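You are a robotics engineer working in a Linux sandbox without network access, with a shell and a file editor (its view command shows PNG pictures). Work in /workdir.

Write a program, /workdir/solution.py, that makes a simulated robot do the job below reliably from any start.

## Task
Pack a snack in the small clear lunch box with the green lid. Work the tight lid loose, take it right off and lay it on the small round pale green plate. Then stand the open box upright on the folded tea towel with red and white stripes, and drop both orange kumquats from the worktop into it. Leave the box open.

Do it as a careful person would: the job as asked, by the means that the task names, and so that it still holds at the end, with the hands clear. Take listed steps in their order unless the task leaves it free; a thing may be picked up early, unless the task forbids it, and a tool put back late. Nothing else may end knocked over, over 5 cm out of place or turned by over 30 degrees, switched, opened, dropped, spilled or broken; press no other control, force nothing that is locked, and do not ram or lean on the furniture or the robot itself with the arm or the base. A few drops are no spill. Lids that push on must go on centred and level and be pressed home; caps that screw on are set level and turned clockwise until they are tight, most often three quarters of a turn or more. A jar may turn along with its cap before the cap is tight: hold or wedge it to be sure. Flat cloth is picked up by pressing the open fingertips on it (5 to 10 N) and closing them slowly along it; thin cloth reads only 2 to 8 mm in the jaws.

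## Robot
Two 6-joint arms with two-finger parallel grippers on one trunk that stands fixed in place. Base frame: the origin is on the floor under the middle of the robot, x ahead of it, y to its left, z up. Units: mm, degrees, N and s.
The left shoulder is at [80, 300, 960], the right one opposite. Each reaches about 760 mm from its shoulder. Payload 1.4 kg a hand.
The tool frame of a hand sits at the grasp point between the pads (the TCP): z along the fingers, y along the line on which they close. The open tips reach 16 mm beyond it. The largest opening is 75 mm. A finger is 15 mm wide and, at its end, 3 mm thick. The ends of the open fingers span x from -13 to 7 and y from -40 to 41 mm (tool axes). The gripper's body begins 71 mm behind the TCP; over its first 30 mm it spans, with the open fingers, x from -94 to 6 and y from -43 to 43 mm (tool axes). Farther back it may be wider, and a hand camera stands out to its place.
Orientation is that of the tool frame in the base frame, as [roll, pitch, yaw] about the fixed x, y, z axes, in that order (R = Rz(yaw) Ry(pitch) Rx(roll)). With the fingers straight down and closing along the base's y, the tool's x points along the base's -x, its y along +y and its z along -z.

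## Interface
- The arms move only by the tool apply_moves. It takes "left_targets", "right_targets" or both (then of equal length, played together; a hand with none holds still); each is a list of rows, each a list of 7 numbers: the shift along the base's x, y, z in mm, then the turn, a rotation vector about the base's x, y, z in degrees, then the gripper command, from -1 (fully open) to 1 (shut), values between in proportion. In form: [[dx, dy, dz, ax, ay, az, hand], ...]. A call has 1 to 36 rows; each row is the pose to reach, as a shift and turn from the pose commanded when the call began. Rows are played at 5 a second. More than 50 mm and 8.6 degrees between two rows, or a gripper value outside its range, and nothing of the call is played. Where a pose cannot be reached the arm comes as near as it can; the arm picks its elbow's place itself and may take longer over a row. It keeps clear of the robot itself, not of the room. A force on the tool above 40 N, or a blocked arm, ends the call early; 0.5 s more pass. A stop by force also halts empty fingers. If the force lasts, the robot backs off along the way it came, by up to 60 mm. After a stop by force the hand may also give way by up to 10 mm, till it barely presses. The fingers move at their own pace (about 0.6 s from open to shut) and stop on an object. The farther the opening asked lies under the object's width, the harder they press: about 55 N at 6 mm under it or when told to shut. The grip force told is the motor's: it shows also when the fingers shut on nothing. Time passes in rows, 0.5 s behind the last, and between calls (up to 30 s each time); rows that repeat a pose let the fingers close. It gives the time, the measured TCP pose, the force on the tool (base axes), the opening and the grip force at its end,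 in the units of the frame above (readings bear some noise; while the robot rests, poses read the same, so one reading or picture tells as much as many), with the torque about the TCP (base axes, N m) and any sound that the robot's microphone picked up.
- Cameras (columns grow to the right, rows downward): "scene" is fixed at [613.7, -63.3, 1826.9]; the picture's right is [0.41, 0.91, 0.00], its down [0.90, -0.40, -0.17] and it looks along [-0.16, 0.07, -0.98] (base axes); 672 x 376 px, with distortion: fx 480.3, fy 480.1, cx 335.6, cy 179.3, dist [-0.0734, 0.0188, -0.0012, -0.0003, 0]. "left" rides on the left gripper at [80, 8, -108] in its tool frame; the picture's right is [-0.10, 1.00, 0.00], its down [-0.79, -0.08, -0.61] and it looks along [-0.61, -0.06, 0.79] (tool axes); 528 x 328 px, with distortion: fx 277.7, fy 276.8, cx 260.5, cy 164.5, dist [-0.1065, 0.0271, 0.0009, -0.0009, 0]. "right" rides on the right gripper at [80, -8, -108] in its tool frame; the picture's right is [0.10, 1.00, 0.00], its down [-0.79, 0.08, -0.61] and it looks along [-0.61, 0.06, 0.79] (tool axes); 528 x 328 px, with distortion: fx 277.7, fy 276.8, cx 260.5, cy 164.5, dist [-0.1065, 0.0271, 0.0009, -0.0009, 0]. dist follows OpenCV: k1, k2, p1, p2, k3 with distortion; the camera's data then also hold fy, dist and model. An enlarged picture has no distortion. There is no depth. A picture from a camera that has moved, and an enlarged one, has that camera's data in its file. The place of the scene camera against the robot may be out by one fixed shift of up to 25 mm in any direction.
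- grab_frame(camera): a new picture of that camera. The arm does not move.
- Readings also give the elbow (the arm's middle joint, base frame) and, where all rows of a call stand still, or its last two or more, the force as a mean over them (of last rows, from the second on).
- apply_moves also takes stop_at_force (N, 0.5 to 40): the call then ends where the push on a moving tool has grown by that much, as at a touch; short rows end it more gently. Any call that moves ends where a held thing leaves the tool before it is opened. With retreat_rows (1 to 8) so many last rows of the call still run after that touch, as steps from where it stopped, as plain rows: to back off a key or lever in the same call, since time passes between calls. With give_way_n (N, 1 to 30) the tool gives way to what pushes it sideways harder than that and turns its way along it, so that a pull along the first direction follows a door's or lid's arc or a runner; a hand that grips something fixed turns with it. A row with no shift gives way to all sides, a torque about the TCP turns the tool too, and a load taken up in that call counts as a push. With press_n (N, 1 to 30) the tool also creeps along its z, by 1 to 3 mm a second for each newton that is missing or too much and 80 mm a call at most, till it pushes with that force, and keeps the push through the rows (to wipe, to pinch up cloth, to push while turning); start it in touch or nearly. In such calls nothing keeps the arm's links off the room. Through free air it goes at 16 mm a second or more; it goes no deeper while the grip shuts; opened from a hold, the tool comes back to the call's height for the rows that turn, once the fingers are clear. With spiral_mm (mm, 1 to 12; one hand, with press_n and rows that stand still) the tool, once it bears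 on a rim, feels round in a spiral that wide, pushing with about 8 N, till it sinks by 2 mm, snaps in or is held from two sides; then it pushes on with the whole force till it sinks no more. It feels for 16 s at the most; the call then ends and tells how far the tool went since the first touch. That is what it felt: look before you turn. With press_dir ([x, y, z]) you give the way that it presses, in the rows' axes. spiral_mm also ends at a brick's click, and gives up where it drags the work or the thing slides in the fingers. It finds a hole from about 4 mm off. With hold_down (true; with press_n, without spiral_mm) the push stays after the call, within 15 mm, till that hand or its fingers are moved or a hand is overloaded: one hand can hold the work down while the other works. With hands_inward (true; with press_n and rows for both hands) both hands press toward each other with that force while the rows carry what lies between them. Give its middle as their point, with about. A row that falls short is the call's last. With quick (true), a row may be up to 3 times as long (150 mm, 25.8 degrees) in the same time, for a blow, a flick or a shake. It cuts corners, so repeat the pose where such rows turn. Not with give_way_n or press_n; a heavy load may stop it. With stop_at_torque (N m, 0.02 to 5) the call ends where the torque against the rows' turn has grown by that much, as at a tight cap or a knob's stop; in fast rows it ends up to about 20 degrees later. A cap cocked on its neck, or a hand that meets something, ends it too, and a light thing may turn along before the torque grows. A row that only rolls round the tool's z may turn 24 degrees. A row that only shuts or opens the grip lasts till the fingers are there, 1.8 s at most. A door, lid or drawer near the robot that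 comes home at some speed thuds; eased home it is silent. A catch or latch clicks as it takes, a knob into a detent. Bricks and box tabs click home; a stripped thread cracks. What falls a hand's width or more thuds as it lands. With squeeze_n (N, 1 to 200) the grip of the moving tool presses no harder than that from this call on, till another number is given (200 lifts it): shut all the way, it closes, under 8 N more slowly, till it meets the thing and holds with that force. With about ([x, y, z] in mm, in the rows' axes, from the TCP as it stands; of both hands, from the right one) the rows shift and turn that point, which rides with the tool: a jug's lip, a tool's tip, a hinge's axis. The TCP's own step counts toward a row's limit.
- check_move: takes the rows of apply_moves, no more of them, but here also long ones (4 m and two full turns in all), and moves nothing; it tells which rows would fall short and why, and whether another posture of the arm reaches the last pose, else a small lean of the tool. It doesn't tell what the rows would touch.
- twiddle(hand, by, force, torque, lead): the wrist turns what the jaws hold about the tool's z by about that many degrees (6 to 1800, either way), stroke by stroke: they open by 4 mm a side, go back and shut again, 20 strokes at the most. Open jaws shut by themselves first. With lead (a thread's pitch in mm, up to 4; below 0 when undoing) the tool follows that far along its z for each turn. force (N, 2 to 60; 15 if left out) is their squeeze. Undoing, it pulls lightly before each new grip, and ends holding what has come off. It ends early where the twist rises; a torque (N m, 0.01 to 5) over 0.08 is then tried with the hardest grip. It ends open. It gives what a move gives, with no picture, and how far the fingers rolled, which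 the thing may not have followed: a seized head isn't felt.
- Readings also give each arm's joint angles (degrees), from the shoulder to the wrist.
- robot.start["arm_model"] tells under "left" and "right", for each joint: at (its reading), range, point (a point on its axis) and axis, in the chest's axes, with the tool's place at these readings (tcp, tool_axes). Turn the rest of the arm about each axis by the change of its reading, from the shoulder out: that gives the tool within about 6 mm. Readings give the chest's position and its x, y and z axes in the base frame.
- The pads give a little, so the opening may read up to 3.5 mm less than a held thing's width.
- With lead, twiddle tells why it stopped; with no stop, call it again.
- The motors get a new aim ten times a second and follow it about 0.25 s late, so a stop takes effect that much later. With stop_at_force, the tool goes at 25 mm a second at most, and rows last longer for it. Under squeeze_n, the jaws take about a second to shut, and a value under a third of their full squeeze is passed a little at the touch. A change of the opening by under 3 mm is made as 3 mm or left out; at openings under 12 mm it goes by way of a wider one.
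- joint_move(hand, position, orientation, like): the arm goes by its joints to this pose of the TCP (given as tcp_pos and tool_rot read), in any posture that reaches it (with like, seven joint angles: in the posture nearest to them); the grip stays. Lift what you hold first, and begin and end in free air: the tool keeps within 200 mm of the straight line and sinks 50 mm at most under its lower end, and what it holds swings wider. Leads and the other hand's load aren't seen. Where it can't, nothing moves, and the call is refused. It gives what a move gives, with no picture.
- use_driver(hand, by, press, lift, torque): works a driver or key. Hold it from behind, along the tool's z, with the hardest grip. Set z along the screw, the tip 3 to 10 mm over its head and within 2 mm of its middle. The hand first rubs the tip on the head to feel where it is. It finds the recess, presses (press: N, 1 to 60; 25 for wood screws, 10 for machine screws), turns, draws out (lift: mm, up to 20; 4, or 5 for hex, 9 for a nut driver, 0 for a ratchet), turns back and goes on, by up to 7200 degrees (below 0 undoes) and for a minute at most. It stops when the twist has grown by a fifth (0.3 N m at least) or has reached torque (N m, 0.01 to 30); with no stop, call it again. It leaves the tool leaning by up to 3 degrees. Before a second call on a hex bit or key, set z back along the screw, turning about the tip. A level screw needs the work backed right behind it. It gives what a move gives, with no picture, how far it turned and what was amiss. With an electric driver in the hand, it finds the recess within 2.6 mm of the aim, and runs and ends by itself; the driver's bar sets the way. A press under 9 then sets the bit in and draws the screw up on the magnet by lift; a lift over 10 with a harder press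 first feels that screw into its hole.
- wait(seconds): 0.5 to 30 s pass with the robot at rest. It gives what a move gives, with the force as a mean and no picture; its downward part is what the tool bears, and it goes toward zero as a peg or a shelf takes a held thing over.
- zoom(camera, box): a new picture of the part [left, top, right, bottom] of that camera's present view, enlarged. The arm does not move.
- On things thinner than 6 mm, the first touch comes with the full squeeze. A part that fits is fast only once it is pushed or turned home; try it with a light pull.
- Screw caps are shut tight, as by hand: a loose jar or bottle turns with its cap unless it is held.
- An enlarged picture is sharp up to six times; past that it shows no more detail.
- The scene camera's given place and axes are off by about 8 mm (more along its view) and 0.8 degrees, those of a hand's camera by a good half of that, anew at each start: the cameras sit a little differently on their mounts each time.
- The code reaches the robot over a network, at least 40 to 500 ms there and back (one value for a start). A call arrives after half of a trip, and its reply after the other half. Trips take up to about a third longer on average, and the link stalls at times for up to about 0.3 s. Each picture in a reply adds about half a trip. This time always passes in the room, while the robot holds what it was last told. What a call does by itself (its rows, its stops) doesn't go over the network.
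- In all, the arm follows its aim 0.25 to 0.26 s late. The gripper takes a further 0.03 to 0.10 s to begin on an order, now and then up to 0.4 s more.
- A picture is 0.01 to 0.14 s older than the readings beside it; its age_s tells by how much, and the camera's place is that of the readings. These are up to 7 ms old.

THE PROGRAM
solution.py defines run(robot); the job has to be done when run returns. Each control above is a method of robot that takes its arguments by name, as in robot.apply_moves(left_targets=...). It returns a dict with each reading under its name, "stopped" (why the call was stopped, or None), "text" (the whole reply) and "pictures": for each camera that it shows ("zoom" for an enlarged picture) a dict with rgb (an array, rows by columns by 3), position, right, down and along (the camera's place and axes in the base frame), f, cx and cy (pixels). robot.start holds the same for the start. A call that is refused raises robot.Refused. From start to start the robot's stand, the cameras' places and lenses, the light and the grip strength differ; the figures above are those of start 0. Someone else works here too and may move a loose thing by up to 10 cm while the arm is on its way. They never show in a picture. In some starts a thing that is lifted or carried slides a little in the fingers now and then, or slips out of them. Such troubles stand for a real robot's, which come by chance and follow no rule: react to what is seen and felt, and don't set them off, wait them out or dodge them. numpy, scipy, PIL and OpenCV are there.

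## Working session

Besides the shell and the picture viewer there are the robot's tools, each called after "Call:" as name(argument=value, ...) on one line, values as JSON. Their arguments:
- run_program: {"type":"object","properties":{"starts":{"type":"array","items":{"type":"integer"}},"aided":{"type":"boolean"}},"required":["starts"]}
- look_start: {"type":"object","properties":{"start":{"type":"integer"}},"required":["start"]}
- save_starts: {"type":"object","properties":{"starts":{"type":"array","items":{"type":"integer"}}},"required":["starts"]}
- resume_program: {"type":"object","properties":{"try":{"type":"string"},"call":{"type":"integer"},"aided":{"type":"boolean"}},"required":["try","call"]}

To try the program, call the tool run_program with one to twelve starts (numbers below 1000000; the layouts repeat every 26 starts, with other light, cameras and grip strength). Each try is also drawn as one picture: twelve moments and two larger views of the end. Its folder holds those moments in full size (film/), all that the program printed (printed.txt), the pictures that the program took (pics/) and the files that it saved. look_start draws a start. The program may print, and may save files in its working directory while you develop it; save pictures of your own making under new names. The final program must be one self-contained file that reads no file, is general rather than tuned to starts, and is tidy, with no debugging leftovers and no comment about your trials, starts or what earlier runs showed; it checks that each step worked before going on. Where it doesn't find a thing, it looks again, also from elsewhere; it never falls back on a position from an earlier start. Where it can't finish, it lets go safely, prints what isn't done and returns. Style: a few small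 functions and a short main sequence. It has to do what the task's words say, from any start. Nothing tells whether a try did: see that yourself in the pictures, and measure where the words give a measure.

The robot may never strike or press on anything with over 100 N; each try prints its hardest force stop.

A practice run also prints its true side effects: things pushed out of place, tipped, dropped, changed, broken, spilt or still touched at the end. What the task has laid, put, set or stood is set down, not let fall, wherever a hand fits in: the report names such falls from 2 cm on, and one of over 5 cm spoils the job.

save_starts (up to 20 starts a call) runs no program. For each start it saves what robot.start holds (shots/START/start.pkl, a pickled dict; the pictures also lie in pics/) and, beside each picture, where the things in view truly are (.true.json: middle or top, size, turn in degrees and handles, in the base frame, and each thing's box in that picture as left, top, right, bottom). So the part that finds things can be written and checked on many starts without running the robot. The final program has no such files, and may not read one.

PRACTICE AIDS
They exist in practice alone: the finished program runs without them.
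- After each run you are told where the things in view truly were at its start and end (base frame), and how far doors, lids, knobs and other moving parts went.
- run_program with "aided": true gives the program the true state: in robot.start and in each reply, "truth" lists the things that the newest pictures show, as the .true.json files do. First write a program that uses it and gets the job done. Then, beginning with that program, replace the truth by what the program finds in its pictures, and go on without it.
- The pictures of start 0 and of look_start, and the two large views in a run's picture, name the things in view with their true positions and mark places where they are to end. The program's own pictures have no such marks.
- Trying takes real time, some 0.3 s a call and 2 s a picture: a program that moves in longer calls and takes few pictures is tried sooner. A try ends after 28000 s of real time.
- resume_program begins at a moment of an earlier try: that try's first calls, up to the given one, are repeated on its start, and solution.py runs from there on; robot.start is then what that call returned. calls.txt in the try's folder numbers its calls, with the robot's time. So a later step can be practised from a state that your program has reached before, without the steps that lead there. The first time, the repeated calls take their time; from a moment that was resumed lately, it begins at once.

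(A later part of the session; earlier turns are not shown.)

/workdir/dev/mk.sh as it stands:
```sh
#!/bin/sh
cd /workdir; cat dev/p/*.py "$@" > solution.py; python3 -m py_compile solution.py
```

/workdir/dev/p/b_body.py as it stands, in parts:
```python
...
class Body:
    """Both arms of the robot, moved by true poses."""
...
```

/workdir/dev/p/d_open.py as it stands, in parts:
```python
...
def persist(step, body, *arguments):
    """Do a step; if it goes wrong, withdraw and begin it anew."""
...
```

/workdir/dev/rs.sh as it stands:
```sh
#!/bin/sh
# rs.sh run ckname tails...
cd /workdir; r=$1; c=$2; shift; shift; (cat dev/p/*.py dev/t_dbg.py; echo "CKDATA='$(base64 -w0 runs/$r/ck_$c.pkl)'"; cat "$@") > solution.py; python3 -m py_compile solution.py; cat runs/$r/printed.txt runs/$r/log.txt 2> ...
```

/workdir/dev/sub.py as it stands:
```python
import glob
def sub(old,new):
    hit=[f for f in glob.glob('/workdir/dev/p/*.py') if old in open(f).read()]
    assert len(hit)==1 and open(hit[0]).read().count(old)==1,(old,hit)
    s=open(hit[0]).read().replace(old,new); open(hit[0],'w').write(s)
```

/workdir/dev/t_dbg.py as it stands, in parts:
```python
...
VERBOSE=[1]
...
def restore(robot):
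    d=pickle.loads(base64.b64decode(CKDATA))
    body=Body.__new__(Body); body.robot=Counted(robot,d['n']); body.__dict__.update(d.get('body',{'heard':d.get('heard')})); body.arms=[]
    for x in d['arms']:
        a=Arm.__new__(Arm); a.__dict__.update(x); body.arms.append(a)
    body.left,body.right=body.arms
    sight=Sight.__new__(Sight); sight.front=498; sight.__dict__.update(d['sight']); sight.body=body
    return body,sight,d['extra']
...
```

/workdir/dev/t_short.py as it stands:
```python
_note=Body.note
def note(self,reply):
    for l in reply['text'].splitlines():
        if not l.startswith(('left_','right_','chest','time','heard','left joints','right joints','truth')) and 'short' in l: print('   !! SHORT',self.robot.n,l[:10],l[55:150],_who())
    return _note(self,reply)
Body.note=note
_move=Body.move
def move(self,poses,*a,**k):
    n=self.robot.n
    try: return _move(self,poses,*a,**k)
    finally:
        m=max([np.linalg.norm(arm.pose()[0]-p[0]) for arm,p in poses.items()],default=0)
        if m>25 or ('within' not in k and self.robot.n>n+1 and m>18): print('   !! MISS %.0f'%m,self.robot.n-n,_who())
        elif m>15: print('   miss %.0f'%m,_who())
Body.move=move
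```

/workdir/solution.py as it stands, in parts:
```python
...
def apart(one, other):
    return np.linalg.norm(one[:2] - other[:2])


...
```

Call:
run_program(starts=[72,80,81,82,83,84,85,86,87,88,89,90])

```text
start 72: the program ran to its end; ended at 251 s after 142 calls; force stops 0; side effects: none; picture: runs/056_start72/film.png
truly, at the start (base frame, mm): food box middle [620.0, -80.0, 903.0], turned -90.0 degrees; folded tea towel middle [660.0, 120.0, 878.0], turned -90.0 degrees; kumquat middle [530.0, 20.0, 883.0], turned -90.0 degrees; kumquat middle [529.0, 100.0, 883.0], turned -90.0 degrees; small plate middle [600.0, -280.0, 880.0], turned -90.0 degrees; food box lid middle [620.0, -80.0, 938.0], turned -90.0 degrees; peninsula top drawer middle [737.0, 168.0, 708.0], slid to 0.0 (shut 0.0, open 450.0); rice bowl middle [822.0, -300.0, 897.0], turned -90.0 degrees; peninsula cupboard door middle [539.0, -416.0, 479.0], turned to 0.0 degrees (shut 0.0, open 88.0); tumbler middle [835.0, 230.0, 925.0], turned -90.0 degrees
truly, at the end (base frame, mm): food box middle [663.0, 122.0, 920.0], turned -91.0 degrees; folded tea towel middle [660.0, 120.0, 878.0], turned -90.0 degrees; kumquat middle [661.0, 124.0, 903.0], turned -72.0 degrees; kumquat middle [689.0, 120.0, 903.0], turned -88.0 degrees; food box lid middle [602.0, -284.0, 892.0], turned -91.0 degrees; small plate middle [601.0, -280.0, 880.0], turned -90.0 degrees
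truly, parts that move: peninsula top drawer slides from 0 (shut) to 450 (open) mm: 0 at the start, 0 to 0 on the way, 0 at the end; peninsula cupboard door turns from 0 (shut) to 88 (open) degrees: 0 at the start, 0 to 0 on the way, 0 at the end; peninsula middle drawer slides from 0 (shut) to 450 (open) mm: 0 at the start, 0 to 0 on the way, 0 at the end
   !! 39 ['heard: pop'] None 74.9 loosen_lid:705<free_lid:788
Done.

start 80: the program ran to its end; ended at 195 s after 144 calls; force stops 0; side effects: none; picture: runs/056_start80/film.png
truly, at the start (base frame, mm): food box middle [620.0, -80.0, 903.0], turned -90.0 degrees; folded tea towel middle [660.0, 120.0, 878.0], turned -90.0 degrees; kumquat middle [530.0, 20.0, 883.0], turned -90.0 degrees; kumquat middle [529.0, 100.0, 883.0], turned -90.0 degrees; small plate middle [600.0, -280.0, 880.0], turned -90.0 degrees; food box lid middle [620.0, -80.0, 938.0], turned -90.0 degrees; peninsula top drawer middle [737.0, 168.0, 708.0], slid to 0.0 (shut 0.0, open 450.0); rice bowl middle [822.0, -300.0, 897.0], turned -90.0 degrees; tumbler middle [835.0, 230.0, 925.0], turned -90.0 degrees; peninsula cupboard door middle [539.0, -416.0, 479.0], turned to 0.0 degrees (shut 0.0, open 88.0); tumbler middle [845.0, 350.0, 925.0], turned -90.0 degrees
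truly, at the end (base frame, mm): food box middle [657.0, 116.0, 920.0], turned -90.0 degrees; folded tea towel middle [660.0, 120.0, 878.0], turned -90.0 degrees; kumquat middle [658.0, 113.0, 903.0], turned -72.0 degrees; kumquat middle [691.0, 111.0, 903.0], turned -99.0 degrees; food box lid middle [601.0, -283.0, 892.0], turned -92.0 degrees; small plate middle [601.0, -280.0, 880.0], turned -90.0 degrees
truly, parts that move: peninsula top drawer slides from 0 (shut) to 450 (open) mm: 0 at the start, 0 to 0 on the way, 0 at the end; peninsula cupboard door turns from 0 (shut) to 88 (open) degrees: 0 at the start, 0 to 0 on the way, 0 at the end; peninsula middle drawer slides from 0 (shut) to 450 (open) mm: 0 at the start, 0 to 0 on the way, 0 at the end
   !! 40 ['heard: pop'] None 59.9 loosen_lid:705<free_lid:788
Done.

start 81: the program ran to its end; ended at 219 s after 145 calls; force stops 0; side effects: none; picture: runs/056_start81/film.png
truly, at the start (base frame, mm): food box middle [620.0, -130.0, 903.0], turned -90.0 degrees; folded tea towel middle [660.0, 70.0, 878.0], turned -90.0 degrees; kumquat middle [530.0, -30.0, 883.0], turned -90.0 degrees; kumquat middle [529.0, 50.0, 883.0], turned -90.0 degrees; small plate middle [600.0, -330.0, 880.0], turned -90.0 degrees; food box lid middle [620.0, -130.0, 938.0], turned -90.0 degrees; peninsula top drawer middle [737.0, 118.0, 708.0], slid to 0.0 (shut 0.0, open 450.0); rice bowl middle [822.0, -350.0, 897.0], turned -90.0 degrees; tumbler middle [845.0, 300.0, 925.0], turned -90.0 degrees
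truly, at the end (base frame, mm): food box middle [652.0, 70.0, 920.0], turned -90.0 degrees; folded tea towel middle [661.0, 70.0, 878.0], turned -90.0 degrees; kumquat middle [654.0, 63.0, 903.0], turned -62.0 degrees; kumquat middle [685.0, 67.0, 904.0], turned -75.0 degrees; food box lid middle [598.0, -332.0, 892.0], turned -93.0 degrees; small plate middle [600.0, -330.0, 880.0], turned -90.0 degrees
truly, parts that move: peninsula top drawer slides from 0 (shut) to 450 (open) mm: 0 at the start, 0 to 0 on the way, 0 at the end; peninsula middle drawer slides from 0 (shut) to 450 (open) mm: 0 at the start, 0 to 0 on the way, 0 at the end
   !! 40 ['heard: pop'] None 65.8 loosen_lid:705<free_lid:788
Done.

start 82: the program ran to its end; ended at 203 s after 146 calls; force stops 0; side effects: none; picture: runs/056_start82/film.png
truly, at the start (base frame, mm): food box middle [620.0, -30.0, 903.0], turned -90.0 degrees; folded tea towel middle [660.0, 170.0, 878.0], turned -90.0 degrees; kumquat middle [530.0, 70.0, 883.0], turned -90.0 degrees; kumquat middle [529.0, 150.0, 883.0], turned -90.0 degrees; small plate middle [600.0, -230.0, 880.0], turned -90.0 degrees; food box lid middle [620.0, -30.0, 938.0], turned -90.0 degrees; peninsula top drawer middle [737.0, 218.0, 708.0], slid to 0.0 (shut 0.0, open 450.0); rice bowl middle [822.0, -250.0, 897.0], turned -90.0 degrees; peninsula cupboard door middle [539.0, -366.0, 479.0], turned to 0.0 degrees (shut 0.0, open 88.0); tumbler middle [835.0, 280.0, 925.0], turned -90.0 degrees
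truly, at the end (base frame, mm): food box middle [664.0, 174.0, 920.0], turned -90.0 degrees; folded tea towel middle [660.0, 170.0, 878.0], turned -90.0 degrees; kumquat middle [663.0, 171.0, 903.0], turned -74.0 degrees; kumquat middle [698.0, 167.0, 903.0], turned -83.0 degrees; food box lid middle [600.0, -231.0, 892.0], turned -90.0 degrees; small plate middle [601.0, -230.0, 880.0], turned -90.0 degrees
truly, parts that move: peninsula top drawer slides from 0 (shut) to 450 (open) mm: 0 at the start, 0 to 0 on the way, 0 at the end; peninsula cupboard door turns from 0 (shut) to 88 (open) degrees: 0 at the start, 0 to 0 on the way, 0 at the end; peninsula middle drawer slides from 0 (shut) to 450 (open) mm: 0 at the start, 0 to 0 on the way, 0 at the end
   !! 47 ['heard: pop'] None 69.0 loosen_lid:705<free_lid:788
Done.

start 83: the program ran to its end; ended at 206 s after 137 calls; force stops 0; side effects: none; picture: runs/056_start83/film.png
truly, at the start (base frame, mm): food box middle [620.0, -80.0, 903.0], turned -90.0 degrees; folded tea towel middle [660.0, 120.0, 878.0], turned -90.0 degrees; kumquat middle [530.0, 20.0, 883.0], turned -90.0 degrees; kumquat middle [529.0, 100.0, 883.0], turned -90.0 degrees; small plate middle [600.0, -280.0, 880.0], turned -90.0 degrees; food box lid middle [620.0, -80.0, 938.0], turned -90.0 degrees; peninsula top drawer middle [737.0, 168.0, 708.0], slid to 0.0 (shut 0.0, open 450.0); rice bowl middle [822.0, -300.0, 897.0], turned -90.0 degrees; tumbler middle [835.0, 230.0, 925.0], turned -90.0 degrees; peninsula cupboard door middle [539.0, -416.0, 479.0], turned to 0.0 degrees (shut 0.0, open 88.0)
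truly, at the end (base frame, mm): food box middle [658.0, 124.0, 920.0], turned -90.0 degrees; folded tea towel middle [660.0, 120.0, 878.0], turned -90.0 degrees; kumquat middle [660.0, 125.0, 903.0], turned -74.0 degrees; kumquat middle [687.0, 118.0, 903.0], turned -96.0 degrees; food box lid middle [599.0, -281.0, 892.0], turned -85.0 degrees; small plate middle [600.0, -280.0, 880.0], turned -90.0 degrees
truly, parts that move: peninsula top drawer slides from 0 (shut) to 450 (open) mm: 0 at the start, 0 to 0 on the way, 0 at the end; peninsula cupboard door turns from 0 (shut) to 88 (open) degrees: 0 at the start, 0 to 0 on the way, 0 at the end; peninsula middle drawer slides from 0 (shut) to 450 (open) mm: 0 at the start, 0 to 0 on the way, 0 at the end
   !! 46 ['heard: pop'] None 72.6 loosen_lid:705<free_lid:788
Done.

start 84: the program ran to its end; ended at 233 s after 161 calls; force stops 0; side effects: none; picture: runs/056_start84/film.png
truly, at the start (base frame, mm): food box middle [620.0, -130.0, 903.0], turned -90.0 degrees; folded tea towel middle [660.0, 70.0, 878.0], turned -90.0 degrees; kumquat middle [530.0, -30.0, 883.0], turned -90.0 degrees; kumquat middle [529.0, 50.0, 883.0], turned -90.0 degrees; small plate middle [600.0, -330.0, 880.0], turned -90.0 degrees; food box lid middle [620.0, -130.0, 938.0], turned -90.0 degrees; peninsula top drawer middle [737.0, 118.0, 708.0], slid to 0.0 (shut 0.0, open 450.0); rice bowl middle [822.0, -350.0, 897.0], turned -90.0 degrees
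truly, at the end (base frame, mm): food box middle [659.0, 65.0, 920.0], turned -90.0 degrees; folded tea towel middle [660.0, 70.0, 878.0], turned -90.0 degrees; kumquat middle [664.0, 52.0, 903.0], turned -68.0 degrees; kumquat middle [693.0, 56.0, 903.0], turned -85.0 degrees; food box lid middle [600.0, -336.0, 892.0], turned -91.0 degrees; small plate middle [601.0, -330.0, 880.0], turned -90.0 degrees
truly, parts that move: peninsula top drawer slides from 0 (shut) to 450 (open) mm: 0 at the start, 0 to 0 on the way, 0 at the end; peninsula middle drawer slides from 0 (shut) to 450 (open) mm: 0 at the start, 0 to 0 on the way, 0 at the end
   !! 59 ['heard: pop'] None 86.0 loosen_lid:705<free_lid:788
Done.

start 85: the program ran to its end; ended at 238 s after 146 calls; force stops 0; side effects: none; picture: runs/056_start85/film.png
truly, at the start (base frame, mm): food box middle [620.0, -30.0, 903.0], turned -90.0 degrees; folded tea towel middle [660.0, 170.0, 878.0], turned -90.0 degrees; kumquat middle [530.0, 70.0, 883.0], turned -90.0 degrees; kumquat middle [529.0, 150.0, 883.0], turned -90.0 degrees; small plate middle [600.0, -230.0, 880.0], turned -90.0 degrees; food box lid middle [620.0, -30.0, 938.0], turned -90.0 degrees; peninsula top drawer middle [737.0, 218.0, 708.0], slid to 0.0 (shut 0.0, open 450.0); rice bowl middle [822.0, -250.0, 897.0], turned -90.0 degrees; peninsula cupboard door middle [539.0, -366.0, 479.0], turned to 0.0 degrees (shut 0.0, open 88.0); tumbler middle [835.0, 280.0, 925.0], turned -90.0 degrees
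truly, at the end (base frame, mm): food box middle [659.0, 170.0, 920.0], turned -90.0 degrees; folded tea towel middle [660.0, 170.0, 878.0], turned -90.0 degrees; kumquat middle [661.0, 167.0, 903.0], turned -75.0 degrees; kumquat middle [693.0, 168.0, 903.0], turned -102.0 degrees; food box lid middle [597.0, -233.0, 892.0], turned -90.0 degrees; small plate middle [600.0, -230.0, 880.0], turned -90.0 degrees
truly, parts that move: peninsula top drawer slides from 0 (shut) to 450 (open) mm: 0 at the start, 0 to 0 on the way, 0 at the end; peninsula cupboard door turns from 0 (shut) to 88 (open) degrees: 0 at the start, 0 to 0 on the way, 0 at the end; peninsula middle drawer slides from 0 (shut) to 450 (open) mm: 0 at the start, 0 to 0 on the way, 0 at the end
   !! 37 ['heard: pop'] None 67.2 loosen_lid:705<free_lid:788
Done.

start 86: the program ran to its end; ended at 231 s after 142 calls; force stops 0; side effects: none; picture: runs/056_start86/film.png
truly, at the start (base frame, mm): food box middle [620.0, -80.0, 903.0], turned -90.0 degrees; folded tea towel middle [660.0, 120.0, 878.0], turned -90.0 degrees; kumquat middle [530.0, 20.0, 883.0], turned -90.0 degrees; kumquat middle [529.0, 100.0, 883.0], turned -90.0 degrees; small plate middle [600.0, -280.0, 880.0], turned -90.0 degrees; food box lid middle [620.0, -80.0, 938.0], turned -90.0 degrees; peninsula top drawer middle [737.0, 168.0, 708.0], slid to 0.0 (shut 0.0, open 450.0); rice bowl middle [822.0, -300.0, 897.0], turned -90.0 degrees; tumbler middle [835.0, 230.0, 925.0], turned -90.0 degrees; peninsula cupboard door middle [539.0, -416.0, 479.0], turned to 0.0 degrees (shut 0.0, open 88.0); tumbler middle [845.0, 350.0, 925.0], turned -90.0 degrees
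truly, at the end (base frame, mm): food box middle [662.0, 118.0, 920.0], turned -90.0 degrees; folded tea towel middle [660.0, 120.0, 878.0], turned -90.0 degrees; kumquat middle [665.0, 117.0, 903.0], turned -70.0 degrees; kumquat middle [697.0, 113.0, 903.0], turned -96.0 degrees; food box lid middle [607.0, -281.0, 892.0], turned -90.0 degrees; small plate middle [601.0, -280.0, 880.0], turned -90.0 degrees
truly, parts that move: peninsula top drawer slides from 0 (shut) to 450 (open) mm: 0 at the start, 0 to 0 on the way, 0 at the end; peninsula cupboard door turns from 0 (shut) to 88 (open) degrees: 0 at the start, 0 to 0 on the way, 0 at the end; peninsula middle drawer slides from 0 (shut) to 450 (open) mm: 0 at the start, 0 to 0 on the way, 0 at the end
   !! 38 ['heard: pop'] None 67.5 loosen_lid:705<free_lid:788
Done.

start 87: the program ran to its end; ended at 235 s after 151 calls; force stops 0; side effects: none; picture: runs/056_start87/film.png
truly, at the start (base frame, mm): food box middle [620.0, -130.0, 903.0], turned -90.0 degrees; folded tea towel middle [660.0, 70.0, 878.0], turned -90.0 degrees; kumquat middle [530.0, -30.0, 883.0], turned -90.0 degrees; kumquat middle [529.0, 50.0, 883.0], turned -90.0 degrees; small plate middle [600.0, -330.0, 880.0], turned -90.0 degrees; food box lid middle [620.0, -130.0, 938.0], turned -90.0 degrees; peninsula top drawer middle [737.0, 118.0, 708.0], slid to 0.0 (shut 0.0, open 450.0); rice bowl middle [822.0, -350.0, 897.0], turned -90.0 degrees
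truly, at the end (base frame, mm): food box middle [645.0, 68.0, 920.0], turned -90.0 degrees; folded tea towel middle [660.0, 70.0, 878.0], turned -90.0 degrees; kumquat middle [654.0, 53.0, 903.0], turned -87.0 degrees; kumquat middle [678.0, 64.0, 903.0], turned -82.0 degrees; food box lid middle [603.0, -330.0, 892.0], turned -91.0 degrees; small plate middle [601.0, -330.0, 880.0], turned -90.0 degrees
truly, parts that move: peninsula top drawer slides from 0 (shut) to 450 (open) mm: 0 at the start, 0 to 0 on the way, 0 at the end; peninsula middle drawer slides from 0 (shut) to 450 (open) mm: 0 at the start, 0 to 0 on the way, 0 at the end
   !! 38 ['heard: pop'] None 65.5 loosen_lid:705<free_lid:788
Done.

start 88: the program ran to its end; ended at 223 s after 138 calls; force stops 0; side effects: none; picture: runs/056_start88/film.png
truly, at the start (base frame, mm): food box middle [620.0, -30.0, 903.0], turned -90.0 degrees; folded tea towel middle [660.0, 170.0, 878.0], turned -90.0 degrees; kumquat middle [530.0, 70.0, 883.0], turned -90.0 degrees; kumquat middle [529.0, 150.0, 883.0], turned -90.0 degrees; small plate middle [600.0, -230.0, 880.0], turned -90.0 degrees; food box lid middle [620.0, -30.0, 938.0], turned -90.0 degrees; peninsula top drawer middle [737.0, 218.0, 708.0], slid to 0.0 (shut 0.0, open 450.0); peninsula cupboard door middle [539.0, -366.0, 479.0], turned to 0.0 degrees (shut 0.0, open 88.0); tumbler middle [835.0, 280.0, 925.0], turned -90.0 degrees
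truly, at the end (base frame, mm): food box middle [658.0, 169.0, 920.0], turned -90.0 degrees; folded tea towel middle [660.0, 170.0, 878.0], turned -90.0 degrees; kumquat middle [651.0, 166.0, 903.0], turned -59.0 degrees; kumquat middle [678.0, 168.0, 904.0], turned -81.0 degrees; food box lid middle [599.0, -233.0, 892.0], turned -91.0 degrees; small plate middle [601.0, -230.0, 880.0], turned -90.0 degrees
truly, parts that move: peninsula top drawer slides from 0 (shut) to 450 (open) mm: 0 at the start, 0 to 0 on the way, 0 at the end; peninsula cupboard door turns from 0 (shut) to 88 (open) degrees: 0 at the start, 0 to 0 on the way, 0 at the end; peninsula middle drawer slides from 0 (shut) to 450 (open) mm: 0 at the start, 0 to 0 on the way, 0 at the end
   !! 36 ['heard: pop'] None 64.3 loosen_lid:705<free_lid:788
Done.

start 89: the program ran to its end; ended at 213 s after 141 calls; force stops 0; side effects: none; picture: runs/056_start89/film.png
truly, at the start (base frame, mm): food box middle [620.0, -80.0, 903.0], turned -90.0 degrees; folded tea towel middle [660.0, 120.0, 878.0], turned -90.0 degrees; kumquat middle [530.0, 20.0, 883.0], turned -90.0 degrees; kumquat middle [529.0, 100.0, 883.0], turned -90.0 degrees; small plate middle [600.0, -280.0, 880.0], turned -90.0 degrees; food box lid middle [620.0, -80.0, 938.0], turned -90.0 degrees; peninsula top drawer middle [737.0, 168.0, 708.0], slid to 0.0 (shut 0.0, open 450.0); rice bowl middle [822.0, -300.0, 897.0], turned -90.0 degrees; tumbler middle [835.0, 230.0, 925.0], turned -90.0 degrees; peninsula cupboard door middle [539.0, -416.0, 479.0], turned to 0.0 degrees (shut 0.0, open 88.0)
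truly, at the end (base frame, mm): food box middle [659.0, 123.0, 920.0], turned -90.0 degrees; folded tea towel middle [660.0, 120.0, 878.0], turned -90.0 degrees; kumquat middle [661.0, 114.0, 903.0], turned -78.0 degrees; kumquat middle [693.0, 121.0, 903.0], turned -96.0 degrees; food box lid middle [600.0, -284.0, 892.0], turned -89.0 degrees; small plate middle [601.0, -280.0, 880.0], turned -90.0 degrees
truly, parts that move: peninsula top drawer slides from 0 (shut) to 450 (open) mm: 0 at the start, 0 to 0 on the way, 0 at the end; peninsula cupboard door turns from 0 (shut) to 88 (open) degrees: 0 at the start, 0 to 0 on the way, 0 at the end; peninsula middle drawer slides from 0 (shut) to 450 (open) mm: 0 at the start, 0 to 0 on the way, 0 at the end
   !! 37 ['heard: pop'] None 61.5 loosen_lid:705<free_lid:788
Done.

start 90: the program ran to its end; ended at 259 s after 156 calls; force stops 0; side effects: none; picture: runs/056_start90/film.png
truly, at the start (base frame, mm): food box middle [620.0, -130.0, 903.0], turned -90.0 degrees; folded tea towel middle [660.0, 70.0, 878.0], turned -90.0 degrees; kumquat middle [530.0, -30.0, 883.0], turned -90.0 degrees; kumquat middle [529.0, 50.0, 883.0], turned -90.0 degrees; small plate middle [600.0, -330.0, 880.0], turned -90.0 degrees; food box lid middle [620.0, -130.0, 938.0], turned -90.0 degrees; peninsula top drawer middle [737.0, 118.0, 708.0], slid to 0.0 (shut 0.0, open 450.0); rice bowl middle [822.0, -350.0, 897.0], turned -90.0 degrees; tumbler middle [845.0, 300.0, 925.0], turned -90.0 degrees
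truly, at the end (base frame, mm): food box middle [658.0, 70.0, 920.0], turned -91.0 degrees; folded tea towel middle [660.0, 70.0, 878.0], turned -90.0 degrees; kumquat middle [664.0, 58.0, 903.0], turned -66.0 degrees; kumquat middle [691.0, 61.0, 903.0], turned -88.0 degrees; food box lid middle [597.0, -334.0, 892.0], turned -91.0 degrees; small plate middle [601.0, -330.0, 880.0], turned -90.0 degrees
truly, parts that move: peninsula top drawer slides from 0 (shut) to 450 (open) mm: 0 at the start, 0 to 0 on the way, 0 at the end; peninsula middle drawer slides from 0 (shut) to 450 (open) mm: 0 at the start, 0 to 0 on the way, 0 at the end; peninsula cupboard door turns from 0 (shut) to 88 (open) degrees: 0 at the start, 0 to 0 on the way, 0 at the end
   !! 36 ['heard: pop'] None 64.7 loosen_lid:705<free_lid:788
   !! 55 [] stopped in row 3 (right hand): the held thing left the tool; the commanded pose is now the measured one 94.2 hop_lid:754<free_lid:790
free_lid: a move was stopped: stopped in row 3 (right hand): the held thing left the tool; the commanded pose is now the measured one
Done.
```

```bash
cd /workdir; sed -n '/CK stand_box/,/CK fill_box/p' runs/056_start87/log.txt | cut -c1-150; echo; sed -n '/pop/,/CK lay_lid/p' runs/056_start90/log.txt | cut -c1-140; grep -h "miss " runs/056*/log.txt | awk '{print $3}' | sort | uniq -c | sort -rn | head -5;  grep -h "miss " runs/056*/log.txt | awk '{print $2}' | sort -n | tail -3
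```

```text
CK stand_box call 91
92   see tea towel scene [665.6  68.6 882.7 -90. ] [0, 0]
93   see tea towel scene [665.4  68.5 882.7 -90. ] [0, 0]
94   see box scene [ 629.6 -135.   931.7   -0. ] [0, 0]
95 144s home_in:648<stand_box:850 l [631.5 -65.4 972.6] w35.8 F[-6  5 -1]
96   see box scene [ 635.2 -136.   931.7   -5.6] [0, 0]
97 147s stand_box:851<persist:938 l [663.6 -63.2 930.4] w35.8 F[-2  1  2]
98 148s stand_box:851<persist:938 l [654.  -65.9 905.4] w35.8 F[-5  4  2]
99 149s stand_box:851<persist:938 l [655.  -67.  905.2] w35.8 F[ 3 -3  2]
100 150s stand_box:851<persist:938 l [655.7 -65.4 905.8] w35.8 F[-7  5  0]
101 152s stand_box:851<persist:938 l [656.7 -64.6 908.7] w35.8 F[-4  3  0]
102 155s grip:277<stand_box:852 l [656.8 -65.9 911.2] w2.6 F[ 5 -4  1]
103 157s stand_box:853<persist:938 l [635.8 -65.9 977.3] w2.6 F[ 1  0 -2]
104   see tea towel scene [665.7  68.7 882.7 -90. ] [0, 0]
105 160s stand_box:856<persist:938 l [663.2 140.3 971.1] w2.6 F[ 6 -3  0]
106 162s stand_box:857<persist:938 l [671.1 139.8 940.8] w2.6 F[-2  0  1]
107 163s stand_box:857<persist:938 l [671.5 140.6 957.1] w2.6 F[-1  0 -3]
108 164s stand_box:857<persist:938 l [677.1 138.5 966.2] w2.6 F[-4  1  0]
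109 166s stand_box:857<persist:938 l [671.  140.1 946.3] w2.6 F[-1  1  0]
110 167s stand_box:857<persist:938 l [677.2 138.4 958.1] w2.6 F[-2  0 -2]
111 170s stand_box:858<persist:938 l [679.8 139.3 926.5] w2.6 F[1 0 2]
112 171s let_go:284<stand_box:859 l [679.7 139.3 925.5] w30.1 F[-3  1 -1]
113 173s stand_box:860<persist:938 l [669.  138.4 986.6] w30.1 F[ 2  0 -1]
115   see box scene [650.1  66.7 948.7  -0. ] [0, 0]
CK fill_box call 115

   !! 36 ['heard: pop'] None 64.7 loosen_lid:705<free_lid:788
36 65s loosen_lid:705<free_lid:788 l [601.8 -54.4 928.6] w20.9 F[-3 10  2] | r [ 603.3 -194.   922.9] w20.8 F[-1 -6  2]
37 67s stand_off:676<loosen_lid:706 l [606.2 -32.7 919.8] w21.0 F[ 7 -4 -3] | r [ 607.  -214.1  920. ] w21.0 F[-3  1  1]
38   see lid scene [ 625.1 -123.   940.2    0.1] [0, 0]
40 70s stand_off:676<loosen_lid:709 l [580.5 -18.7 975.6] w21.0 F[ 2 -3 -2] | r [ 583.8 -229.6  976.5] w21.0 F[ 5 -1 -1]
43   see lid scene [ 625.  -123.1  940.2    0.1] [0, 0]
44   drawn back 2.0
45   see lid scene [ 625.1 -123.   940.2    0.1] [0, 0]
46 82s home_in:648<pinch_lid:737 r [ 499.2 -123.3  992.6] w38.0 F[-1 -2  3]
47   see lid scene [ 625.1 -123.   940.2    0.1] [0, 0]
49   refine right True [ 625.3 -122.9  940.2    0.2]
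50 85s pinch_lid:741<hop_lid:753 r [ 559.1 -122.2  945.6] w38.0 F[-2 -1  2]
51 86s pinch_lid:741<hop_lid:753 r [ 558.8 -122.7  940. ] w38.0 F[-2  0  2]
52   see lid scene [ 625.3 -122.8  940.2    0.1] [0, 0]
53 89s pinch_lid:743<hop_lid:753 r [ 583.  -123.   943.5] w38.0 F[-3 -1  2]
54 92s grip:277<pinch_lid:744 r [ 583.3 -122.9  941.4] w2.8 F[-3  0  2]
   !! 55 [] stopped in row 3 (right hand): the held thing left the tool; the commanded pose is now the measured one 94.2 hop_lid:754<free_li
55 94s hop_lid:754<free_lid:790 r [ 583.4 -122.5  951.5] w0.0 F[0 0 1]
free_lid: a move was stopped: stopped in row 3 (right hand): the held thing left the tool; the commanded pose is now the measured one
56 96s let_go:284<withdraw:925 r [ 583.8 -123.1  951.5] w20.0 F[1 0 0]
57 98s withdraw:929<persist:941 r [ 563.4 -124.1  946.1] w20.0 F[ 1  2 -3]
58 99s withdraw:929<persist:941 r [ 544.1 -124.7  947.5] w20.0 F[ 2  2 -2]
61   see lid scene [ 636.9 -122.8  940.2    1.3] [0, 0]
62   drawn back 2.0
63   see lid scene [ 636.9 -122.7  940.2    1.4] [0, 0]
64 112s rake_lid:771<free_lid:786 r [ 723.9 -119.5  978.7] w0.2 F[-3 -3  0]
65   see lid scene [0, 0]
66 114s rake_lid:773<free_lid:786 r [ 725.5 -122.5  936.1] w0.2 F[-4 -1  2]
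67 115s rake_lid:773<free_lid:786 r [ 725.1 -119.1  937.2] w0.2 F[-1 -1  2]
68 116s rake_lid:773<free_lid:786 r [ 725.8 -120.4  936.5] w0.2 F[-1 -1  2]
69 118s rake_lid:773<free_lid:786 r [ 726.5 -120.4  936.3] w0.1 F[0 0 3]
70 119s rake_lid:773<free_lid:786 r [ 726.  -119.3  936.2] w0.1 F[-7 -3  1]
71 121s rake_lid:774<free_lid:786 r [ 694.7 -124.3  936.8] w0.1 F[6 2 0]
72 123s rake_lid:775<free_lid:786 r [ 701.3 -123.9  979.1] w0.2 F[ 0  0 -3]
74   see lid scene [ 607.2 -127.   940.2    1.2] [0, 0]
75   drawn back 15.0
76   see lid scene [ 607.2 -127.   940.2    1.1] [0, 0]
77   drawn back 15.0
CK lay_lid call 77
      2 stand_box:853<persist:938
      2 pack_kumquat:891<fill_box:907
      2 home_in:648<pack_kumquat:881
      1 stand_off:676<loosen_lid:706
      1 stand_box:860<persist:938
21
22
22
```

```bash
cd /workdir; cat > dev/t_inj_short.py <<'E'
_abw=at_box_wall
def run(robot):
    body,sight,_=restore(robot)
    _p=Body.play; st=dict(done=False)
    def play(self,commands,openings,*a,**k):
        if not st['done'] and body.left.taken_at is not None and commands:
            st['done']=True
            _rows=body.left.rows
            def rows(c,o,n):
                r=_rows(c,o,n); r[:,0]+=np.linspace(0,70,n+1)[1:]; return r
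            body.left.rows=rows
            try: return _p(self,commands,openings,*a,**k)
            finally: del body.left.rows
        return _p(self,commands,openings,*a,**k)
    Body.play=play
    persist(stand_box,body,sight); VERBOSE[0]=0; persist(fill_box,body,sight); print('Done')
E
cat > dev/t_inj_right.py <<'E'
def run(robot):
    global handiest
    body,sight,_=restore(robot); _h=handiest
    handiest=lambda arms,t,p:_h([body.right],t,p)
    persist(stand_box,body,sight); print('Done')
E
dev/rs.sh 056_start87 stand_box dev/t_short.py dev/t_inj_short.py
```

```text
CK stand_box call 91
```

Call:
resume_program(try="056_start87", call=91)

```text
start 87: the program ran to its end; ended at 231 s after 57 calls; force stops 0; side effects: none; picture: runs/057_start87/film.png
truly, at the start (base frame, mm): food box middle [620.0, -130.0, 903.0], turned -90.0 degrees; folded tea towel middle [660.0, 70.0, 878.0], turned -90.0 degrees; kumquat middle [530.0, -30.0, 883.0], turned -90.0 degrees; kumquat middle [529.0, 50.0, 883.0], turned -90.0 degrees; small plate middle [600.0, -330.0, 880.0], turned -90.0 degrees; food box lid middle [620.0, -130.0, 938.0], turned -90.0 degrees; peninsula top drawer middle [737.0, 118.0, 708.0], slid to 0.0 (shut 0.0, open 450.0); rice bowl middle [822.0, -350.0, 897.0], turned -90.0 degrees
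truly, at the end (base frame, mm): food box middle [643.0, 68.0, 920.0], turned -90.0 degrees; folded tea towel middle [660.0, 70.0, 878.0], turned -90.0 degrees; kumquat middle [650.0, 54.0, 903.0], turned -68.0 degrees; kumquat middle [677.0, 63.0, 904.0], turned -76.0 degrees; food box lid middle [603.0, -330.0, 892.0], turned -91.0 degrees; small plate middle [601.0, -330.0, 880.0], turned -90.0 degrees
truly, parts that move: peninsula top drawer slides from 0 (shut) to 450 (open) mm: 0 at the start, 0 to 0 on the way, 0 at the end; peninsula cupboard door turns from 0 (shut) to 88 (open) degrees: 0 at the start, 0 to 0 on the way, 0 at the end; peninsula middle drawer slides from 0 (shut) to 450 (open) mm: 0 at the start, 0 to 0 on the way, 0 at the end
92   see tea towel scene [665.4  68.6 882.7 -90.1] [0, 0]
93   see tea towel scene [665.6  68.5 882.7 -90. ] [0, 0]
94   see box scene [ 629.6 -135.   931.7   -0. ] [0, 0]
95 144s home_in:648<stand_box:850 l [632.7 -68.6 973.1] w35.8 F[ 9 -8  2]
96   see box scene [ 636.6 -136.3  931.7   -6.8] [0, 0]
97 147s stand_box:851<persist:938 l [664.6 -62.2 928. ] w35.8 F[ 3 -4  1]
98 148s stand_box:851<persist:938 l [658.3 -65.3 910.6] w35.8 F[-6  5  1]
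99 151s grip:277<stand_box:852 l [657.8 -65.3 907.3] w2.6 F[0 1 1]
   !! SHORT 100 left hand  n: row 2 (row 2: the arm is stretched; short by 15.0 mm and 0.0 degrees) stand_box:853<persist:938
100 153s stand_box:853<persist:938 l [670.2 -70.2 934.6] w2.6 F[-2  1  1]
101 154s stand_box:853<persist:938 l [644.1 -64.8 960.1] w2.6 F[-1  2 -4]
   !! MISS 20 2 stand_box:853<persist:938
102   see tea towel scene [665.6  68.7 882.7 -90. ] [0, 0]
103 158s stand_box:856<persist:938 l [669.3 141.7 990.4] w2.6 F[ 5 -2  0]
104 160s stand_box:857<persist:938 l [671.  139.4 940.8] w2.6 F[0 0 1]
105 161s stand_box:857<persist:938 l [673.3 140.1 952.1] w2.6 F[ 1  0 -3]
106 163s stand_box:858<persist:938 l [677.8 139.2 929.4] w2.6 F[-1  0  1]
107 165s let_go:284<stand_box:859 l [678.8 138.  930.8] w30.4 F[-3  1  0]
108 167s stand_box:860<persist:938 l [667.2 140.4 988. ] w30.4 F[ 0  1 -2]
110   see box scene [647.6  66.6 948.7   0. ] [0, 0]
111   see box scene [647.7  66.7 948.7  -0. ] [0, 0]
113   see kumquat scene [535.1  48.2 891.7  -9.8] [535.5 -32.2 891.7  -9.5] [0, 0]
115   see kumquat left [535.3  48.7 891.7  -2.9] [535.4 -34.4 891.7  39.5] [0, 0]
124   see box scene [649.   67.4 948.7   0.4] [0, 0]
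   miss 17 pack_kumquat:889<fill_box:907
   miss 19 pack_kumquat:891<fill_box:907
130   see box scene [647.6  66.6 948.7   0.1] [0, 0]
132   see kumquat scene [683.2  59.1 891.7  20.3] [535.5 -32.2 891.7  -4.2] [0, 0]
134   see kumquat left [535.4 -33.  891.7  11.5] [0, 0]
141   see box scene [649.3  67.4 948.7   0.6] [0, 0]
146   see box scene [647.6  66.6 948.7   0. ] [0, 0]
148   see kumquat scene [0, 0]
Done
```

```bash
cd /workdir; head -40 runs/057*/printed.txt | cut -c1-170; dev/rs.sh 056_start87 stand_box dev/t_short.py dev/t_inj_right.py
```

```text
92   see tea towel scene [665.4  68.6 882.7 -90.1] [0, 0]
93   see tea towel scene [665.6  68.5 882.7 -90. ] [0, 0]
94   see box scene [ 629.6 -135.   931.7   -0. ] [0, 0]
95 144s home_in:648<stand_box:850 l [632.7 -68.6 973.1] w35.8 F[ 9 -8  2]
96   see box scene [ 636.6 -136.3  931.7   -6.8] [0, 0]
97 147s stand_box:851<persist:938 l [664.6 -62.2 928. ] w35.8 F[ 3 -4  1]
98 148s stand_box:851<persist:938 l [658.3 -65.3 910.6] w35.8 F[-6  5  1]
99 151s grip:277<stand_box:852 l [657.8 -65.3 907.3] w2.6 F[0 1 1]
   !! SHORT 100 left hand  n: row 2 (row 2: the arm is stretched; short by 15.0 mm and 0.0 degrees) stand_box:853<persist:938
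100 153s stand_box:853<persist:938 l [670.2 -70.2 934.6] w2.6 F[-2  1  1]
101 154s stand_box:853<persist:938 l [644.1 -64.8 960.1] w2.6 F[-1  2 -4]
   !! MISS 20 2 stand_box:853<persist:938
102   see tea towel scene [665.6  68.7 882.7 -90. ] [0, 0]
103 158s stand_box:856<persist:938 l [669.3 141.7 990.4] w2.6 F[ 5 -2  0]
104 160s stand_box:857<persist:938 l [671.  139.4 940.8] w2.6 F[0 0 1]
105 161s stand_box:857<persist:938 l [673.3 140.1 952.1] w2.6 F[ 1  0 -3]
106 163s stand_box:858<persist:938 l [677.8 139.2 929.4] w2.6 F[-1  0  1]
107 165s let_go:284<stand_box:859 l [678.8 138.  930.8] w30.4 F[-3  1  0]
108 167s stand_box:860<persist:938 l [667.2 140.4 988. ] w30.4 F[ 0  1 -2]
110   see box scene [647.6  66.6 948.7   0. ] [0, 0]
111   see box scene [647.7  66.7 948.7  -0. ] [0, 0]
113   see kumquat scene [535.1  48.2 891.7  -9.8] [535.5 -32.2 891.7  -9.5] [0, 0]
115   see kumquat left [535.3  48.7 891.7  -2.9] [535.4 -34.4 891.7  39.5] [0, 0]
124   see box scene [649.   67.4 948.7   0.4] [0, 0]
   miss 17 pack_kumquat:889<fill_box:907
   miss 19 pack_kumquat:891<fill_box:907
130   see box scene [647.6  66.6 948.7   0.1] [0, 0]
132   see kumquat scene [683.2  59.1 891.7  20.3] [535.5 -32.2 891.7  -4.2] [0, 0]
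134   see kumquat left [535.4 -33.  891.7  11.5] [0, 0]
141   see box scene [649.3  67.4 948.7   0.6] [0, 0]
146   see box scene [647.6  66.6 948.7   0. ] [0, 0]
148   see kumquat scene [0, 0]
Done
CK stand_box call 91
```

Call:
resume_program(try="056_start87", call=91, aided=true)

```text
start 87: the program ran to its end; ended at 169 s after 19 calls; force stops 0; side effects: none; picture: runs/058_start87/film.png
truly, at the start (base frame, mm): food box middle [620.0, -130.0, 903.0], turned -90.0 degrees; folded tea towel middle [660.0, 70.0, 878.0], turned -90.0 degrees; kumquat middle [530.0, -30.0, 883.0], turned -90.0 degrees; kumquat middle [529.0, 50.0, 883.0], turned -90.0 degrees; small plate middle [600.0, -330.0, 880.0], turned -90.0 degrees; food box lid middle [620.0, -130.0, 938.0], turned -90.0 degrees; peninsula top drawer middle [737.0, 118.0, 708.0], slid to 0.0 (shut 0.0, open 450.0); rice bowl middle [822.0, -350.0, 897.0], turned -90.0 degrees
truly, at the end (base frame, mm): food box middle [657.0, 72.0, 920.0], turned -90.0 degrees; folded tea towel middle [661.0, 70.0, 878.0], turned -90.0 degrees; kumquat middle [530.0, -30.0, 883.0], turned -90.0 degrees; kumquat middle [529.0, 50.0, 883.0], turned -90.0 degrees; food box lid middle [603.0, -330.0, 892.0], turned -91.0 degrees; small plate middle [601.0, -330.0, 880.0], turned -90.0 degrees
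truly, parts that move: peninsula top drawer slides from 0 (shut) to 450 (open) mm: 0 at the start, 0 to 0 on the way, 0 at the end; peninsula middle drawer slides from 0 (shut) to 450 (open) mm: 0 at the start, 0 to 0 on the way, 0 at the end
92   see tea towel scene [665.4  68.6 882.7 -90.1] [0, 0]
93   see tea towel scene [665.5  68.5 882.7 -90. ] [0, 0]
94   see box scene [ 629.6 -135.1  931.7   -0. ] [0, 0]
95 143s home_in:648<stand_box:850 r [ 624.9 -206.8  955.3] w36.5 F[-4 -2  0]
96   see box scene [ 629.8 -134.7  931.7   -0.1] [0, 0]
97 145s stand_box:851<persist:938 r [ 646.  -205.2  917.2] w36.5 F[-4  0  0]
98 146s stand_box:851<persist:938 r [ 645.5 -206.1  913.9] w36.5 F[1 1 2]
99 149s grip:277<stand_box:852 r [ 645.9 -205.7  913.6] w2.6 F[-1  0  2]
      T food box [603, -137, 970] y-1 t1
100 151s stand_box:853<persist:938 r [ 624.2 -207.5  980.6] w2.6 F[ 0 -2 -2]
101   see tea towel scene [665.5  68.5 882.7 -90. ] [0, 0]
      T food box [639, 71, 963] y0 t1
102 154s stand_box:856<persist:938 r [663.6  -0.5 977.2] w2.6 F[-4 -3 -1]
      T food box [646, 68, 935] y0 t1
103 156s stand_box:857<persist:938 r [670.6  -4.6 948.5] w2.6 F[-6 -2  0]
      T food box [646, 68, 927] y0 t2
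104 157s stand_box:857<persist:938 r [670.4  -3.3 941.3] w2.6 F[-6 -3  0]
      T food box [649, 70, 936] y0 t1
105 158s stand_box:857<persist:938 r [673.8  -3.  949.4] w2.6 F[ 0  0 -3]
      T food box [657, 72, 920] y0 t0
106 160s stand_box:858<persist:938 r [681.2  -1.  934.5] w2.6 F[-2 -1  1]
107 162s let_go:284<stand_box:859 r [683.2   0.1 932.9] w30.4 F[-2 -1  1]
108 164s stand_box:860<persist:938 r [669.4  -1.9 991.1] w30.4 F[ 3  1 -1]
110   see box scene [661.9  69.9 948.7   0.5] [0, 0]
Done
```

```bash
cd /workdir; dev/mk.sh
```

```text
(no output)
```

```bash
cd /workdir/dev; python3 - <<'E'
from sub import sub
sub('''    """Approach a thing and look again, till it is still where it was approached."""''','''    """Approach a thing and look again, till it is still where it was approached.

    The hand then hides part of it from the scene camera, so only a hand's camera improves on that place.
    """''')
sub('''        if apart(place, before) < 10:
            return place
''','''        if apart(place, before) < 10:
            return before if camera == "scene" else place
''')
E
cd ..; dev/mk.sh; cp solution.py dev/final_v2.py; diff dev/final_v1.py solution.py; awk 'length>120' solution.py; md5sum solution.py
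```

```text
22a23
> FAR_OFF = 35.0                              # a hand so far from its goal has not got there
27a29
> RISE = Z - 0.3 * X                          # a far-reaching hand comes a little nearer as it rises
29a32,33
> LEAST_BEND = 28.0                           # of the elbow: a straighter arm falls short of its commands
> SPARE = np.array([2, 2, 10, 2, 2, 2])       # how far planned postures keep from the joints' limits
122a127
>         self.limits[2, 0] = LEAST_BEND
126,128c131,132
<         self.read(start)
<         self.command = self.joints.copy()
<         self.opening = MAX_OPENING
---
>         self.joints = self.command = self.zero
>         self.width = self.opening = MAX_OPENING
131,133c135,143
<     def read(self, reply):
<         self.joints = np.array(reply[self.name + "_joint angles"], float)[JOINTS]
<         self.width = reply[self.name + "_width"]
---
>     def update(self, reply, command, opening):
>         """Take note of a move; one that ended early leaves the command where it had got to."""
>         joints = np.array(reply[self.name + "_joint angles"], float)[JOINTS]
>         if reply["stopped"]:
>             command = joints
>         elif "out of reach" in reply["text"]:
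>             command = self.command_for(joints)
>         self.joints, self.command = joints, command
>         self.width, self.opening = reply[self.name + "_width"], opening
192c202
<     return all(arm.solve(*pose, spare=2) is not None for pose in poses)
---
>     return all(arm.solve(*pose, spare=SPARE) is not None for pose in poses)
237,238d246
<         for arm, goal in goals.items():
<             arm.command, arm.opening = goal
240,242c248
<             arm.read(reply)
<             if reply["stopped"]:
<                 arm.command = arm.joints.copy()
---
>             arm.update(reply, *goals.get(arm, (arm.command, arm.opening)))
248,249c254,255
<     def move(self, poses, opening=None, within=None, **options):
<         """Move hands to poses through free air; with within, go on till they are that near."""
---
>     def move(self, poses, opening=None, within=FAR_OFF, **options):
>         """Move hands to poses through free air, correcting them till they are within that distance."""
258,259c264,268
<             if within is None or all(arm.miss(goal) < within for arm, goal in goals.items()):
<                 break
---
>             miss = max((arm.miss(goal) for arm, goal in goals.items()), default=0)
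>             if miss < within:
>                 return
>         if miss > FAR_OFF:
>             raise Failed("a hand did not get to its place")
637c646,649
<     """Approach a thing and look again, till it is still where it was approached."""
---
>     """Approach a thing and look again, till it is still where it was approached.
> 
>     The hand then hides part of it from the scene camera, so only a hand's camera improves on that place.
>     """
642c654
<             return place
---
>             return before if camera == "scene" else place
760c772
<     arm, tilt = handiest([body.right], range(40, 71, 5), path)
---
>     arm, tilt = handiest([body.right], range(40, 76, 5), path)
825c837
<     return placed(np.array([0, arm.side * (BOX[1] / 2 - 1), up - 13]), box), aim(box[3], tilt)
---
>     return placed(np.array([0, arm.side * (BOX[1] / 2 - 1), -13]) + up * RISE, box), aim(box[3], tilt)
839c851
<     arm, tilt = handiest(body.arms, range(45, 81, 5), lambda arm, tilt: [
---
>     arm, tilt = handiest(body.arms, range(50, 81, 5), lambda arm, tilt: [
864c876
<     return tool_at(placed(np.array([ahead, 0, low + up]), box), aim(box[3], tilt), PINCH)
---
>     return tool_at(placed(np.array([ahead, 0, low]) + up * RISE, box), aim(box[3], tilt), PINCH)
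e80ef36a8dd502ffb7d8c1b53dda5c59  solution.py
```

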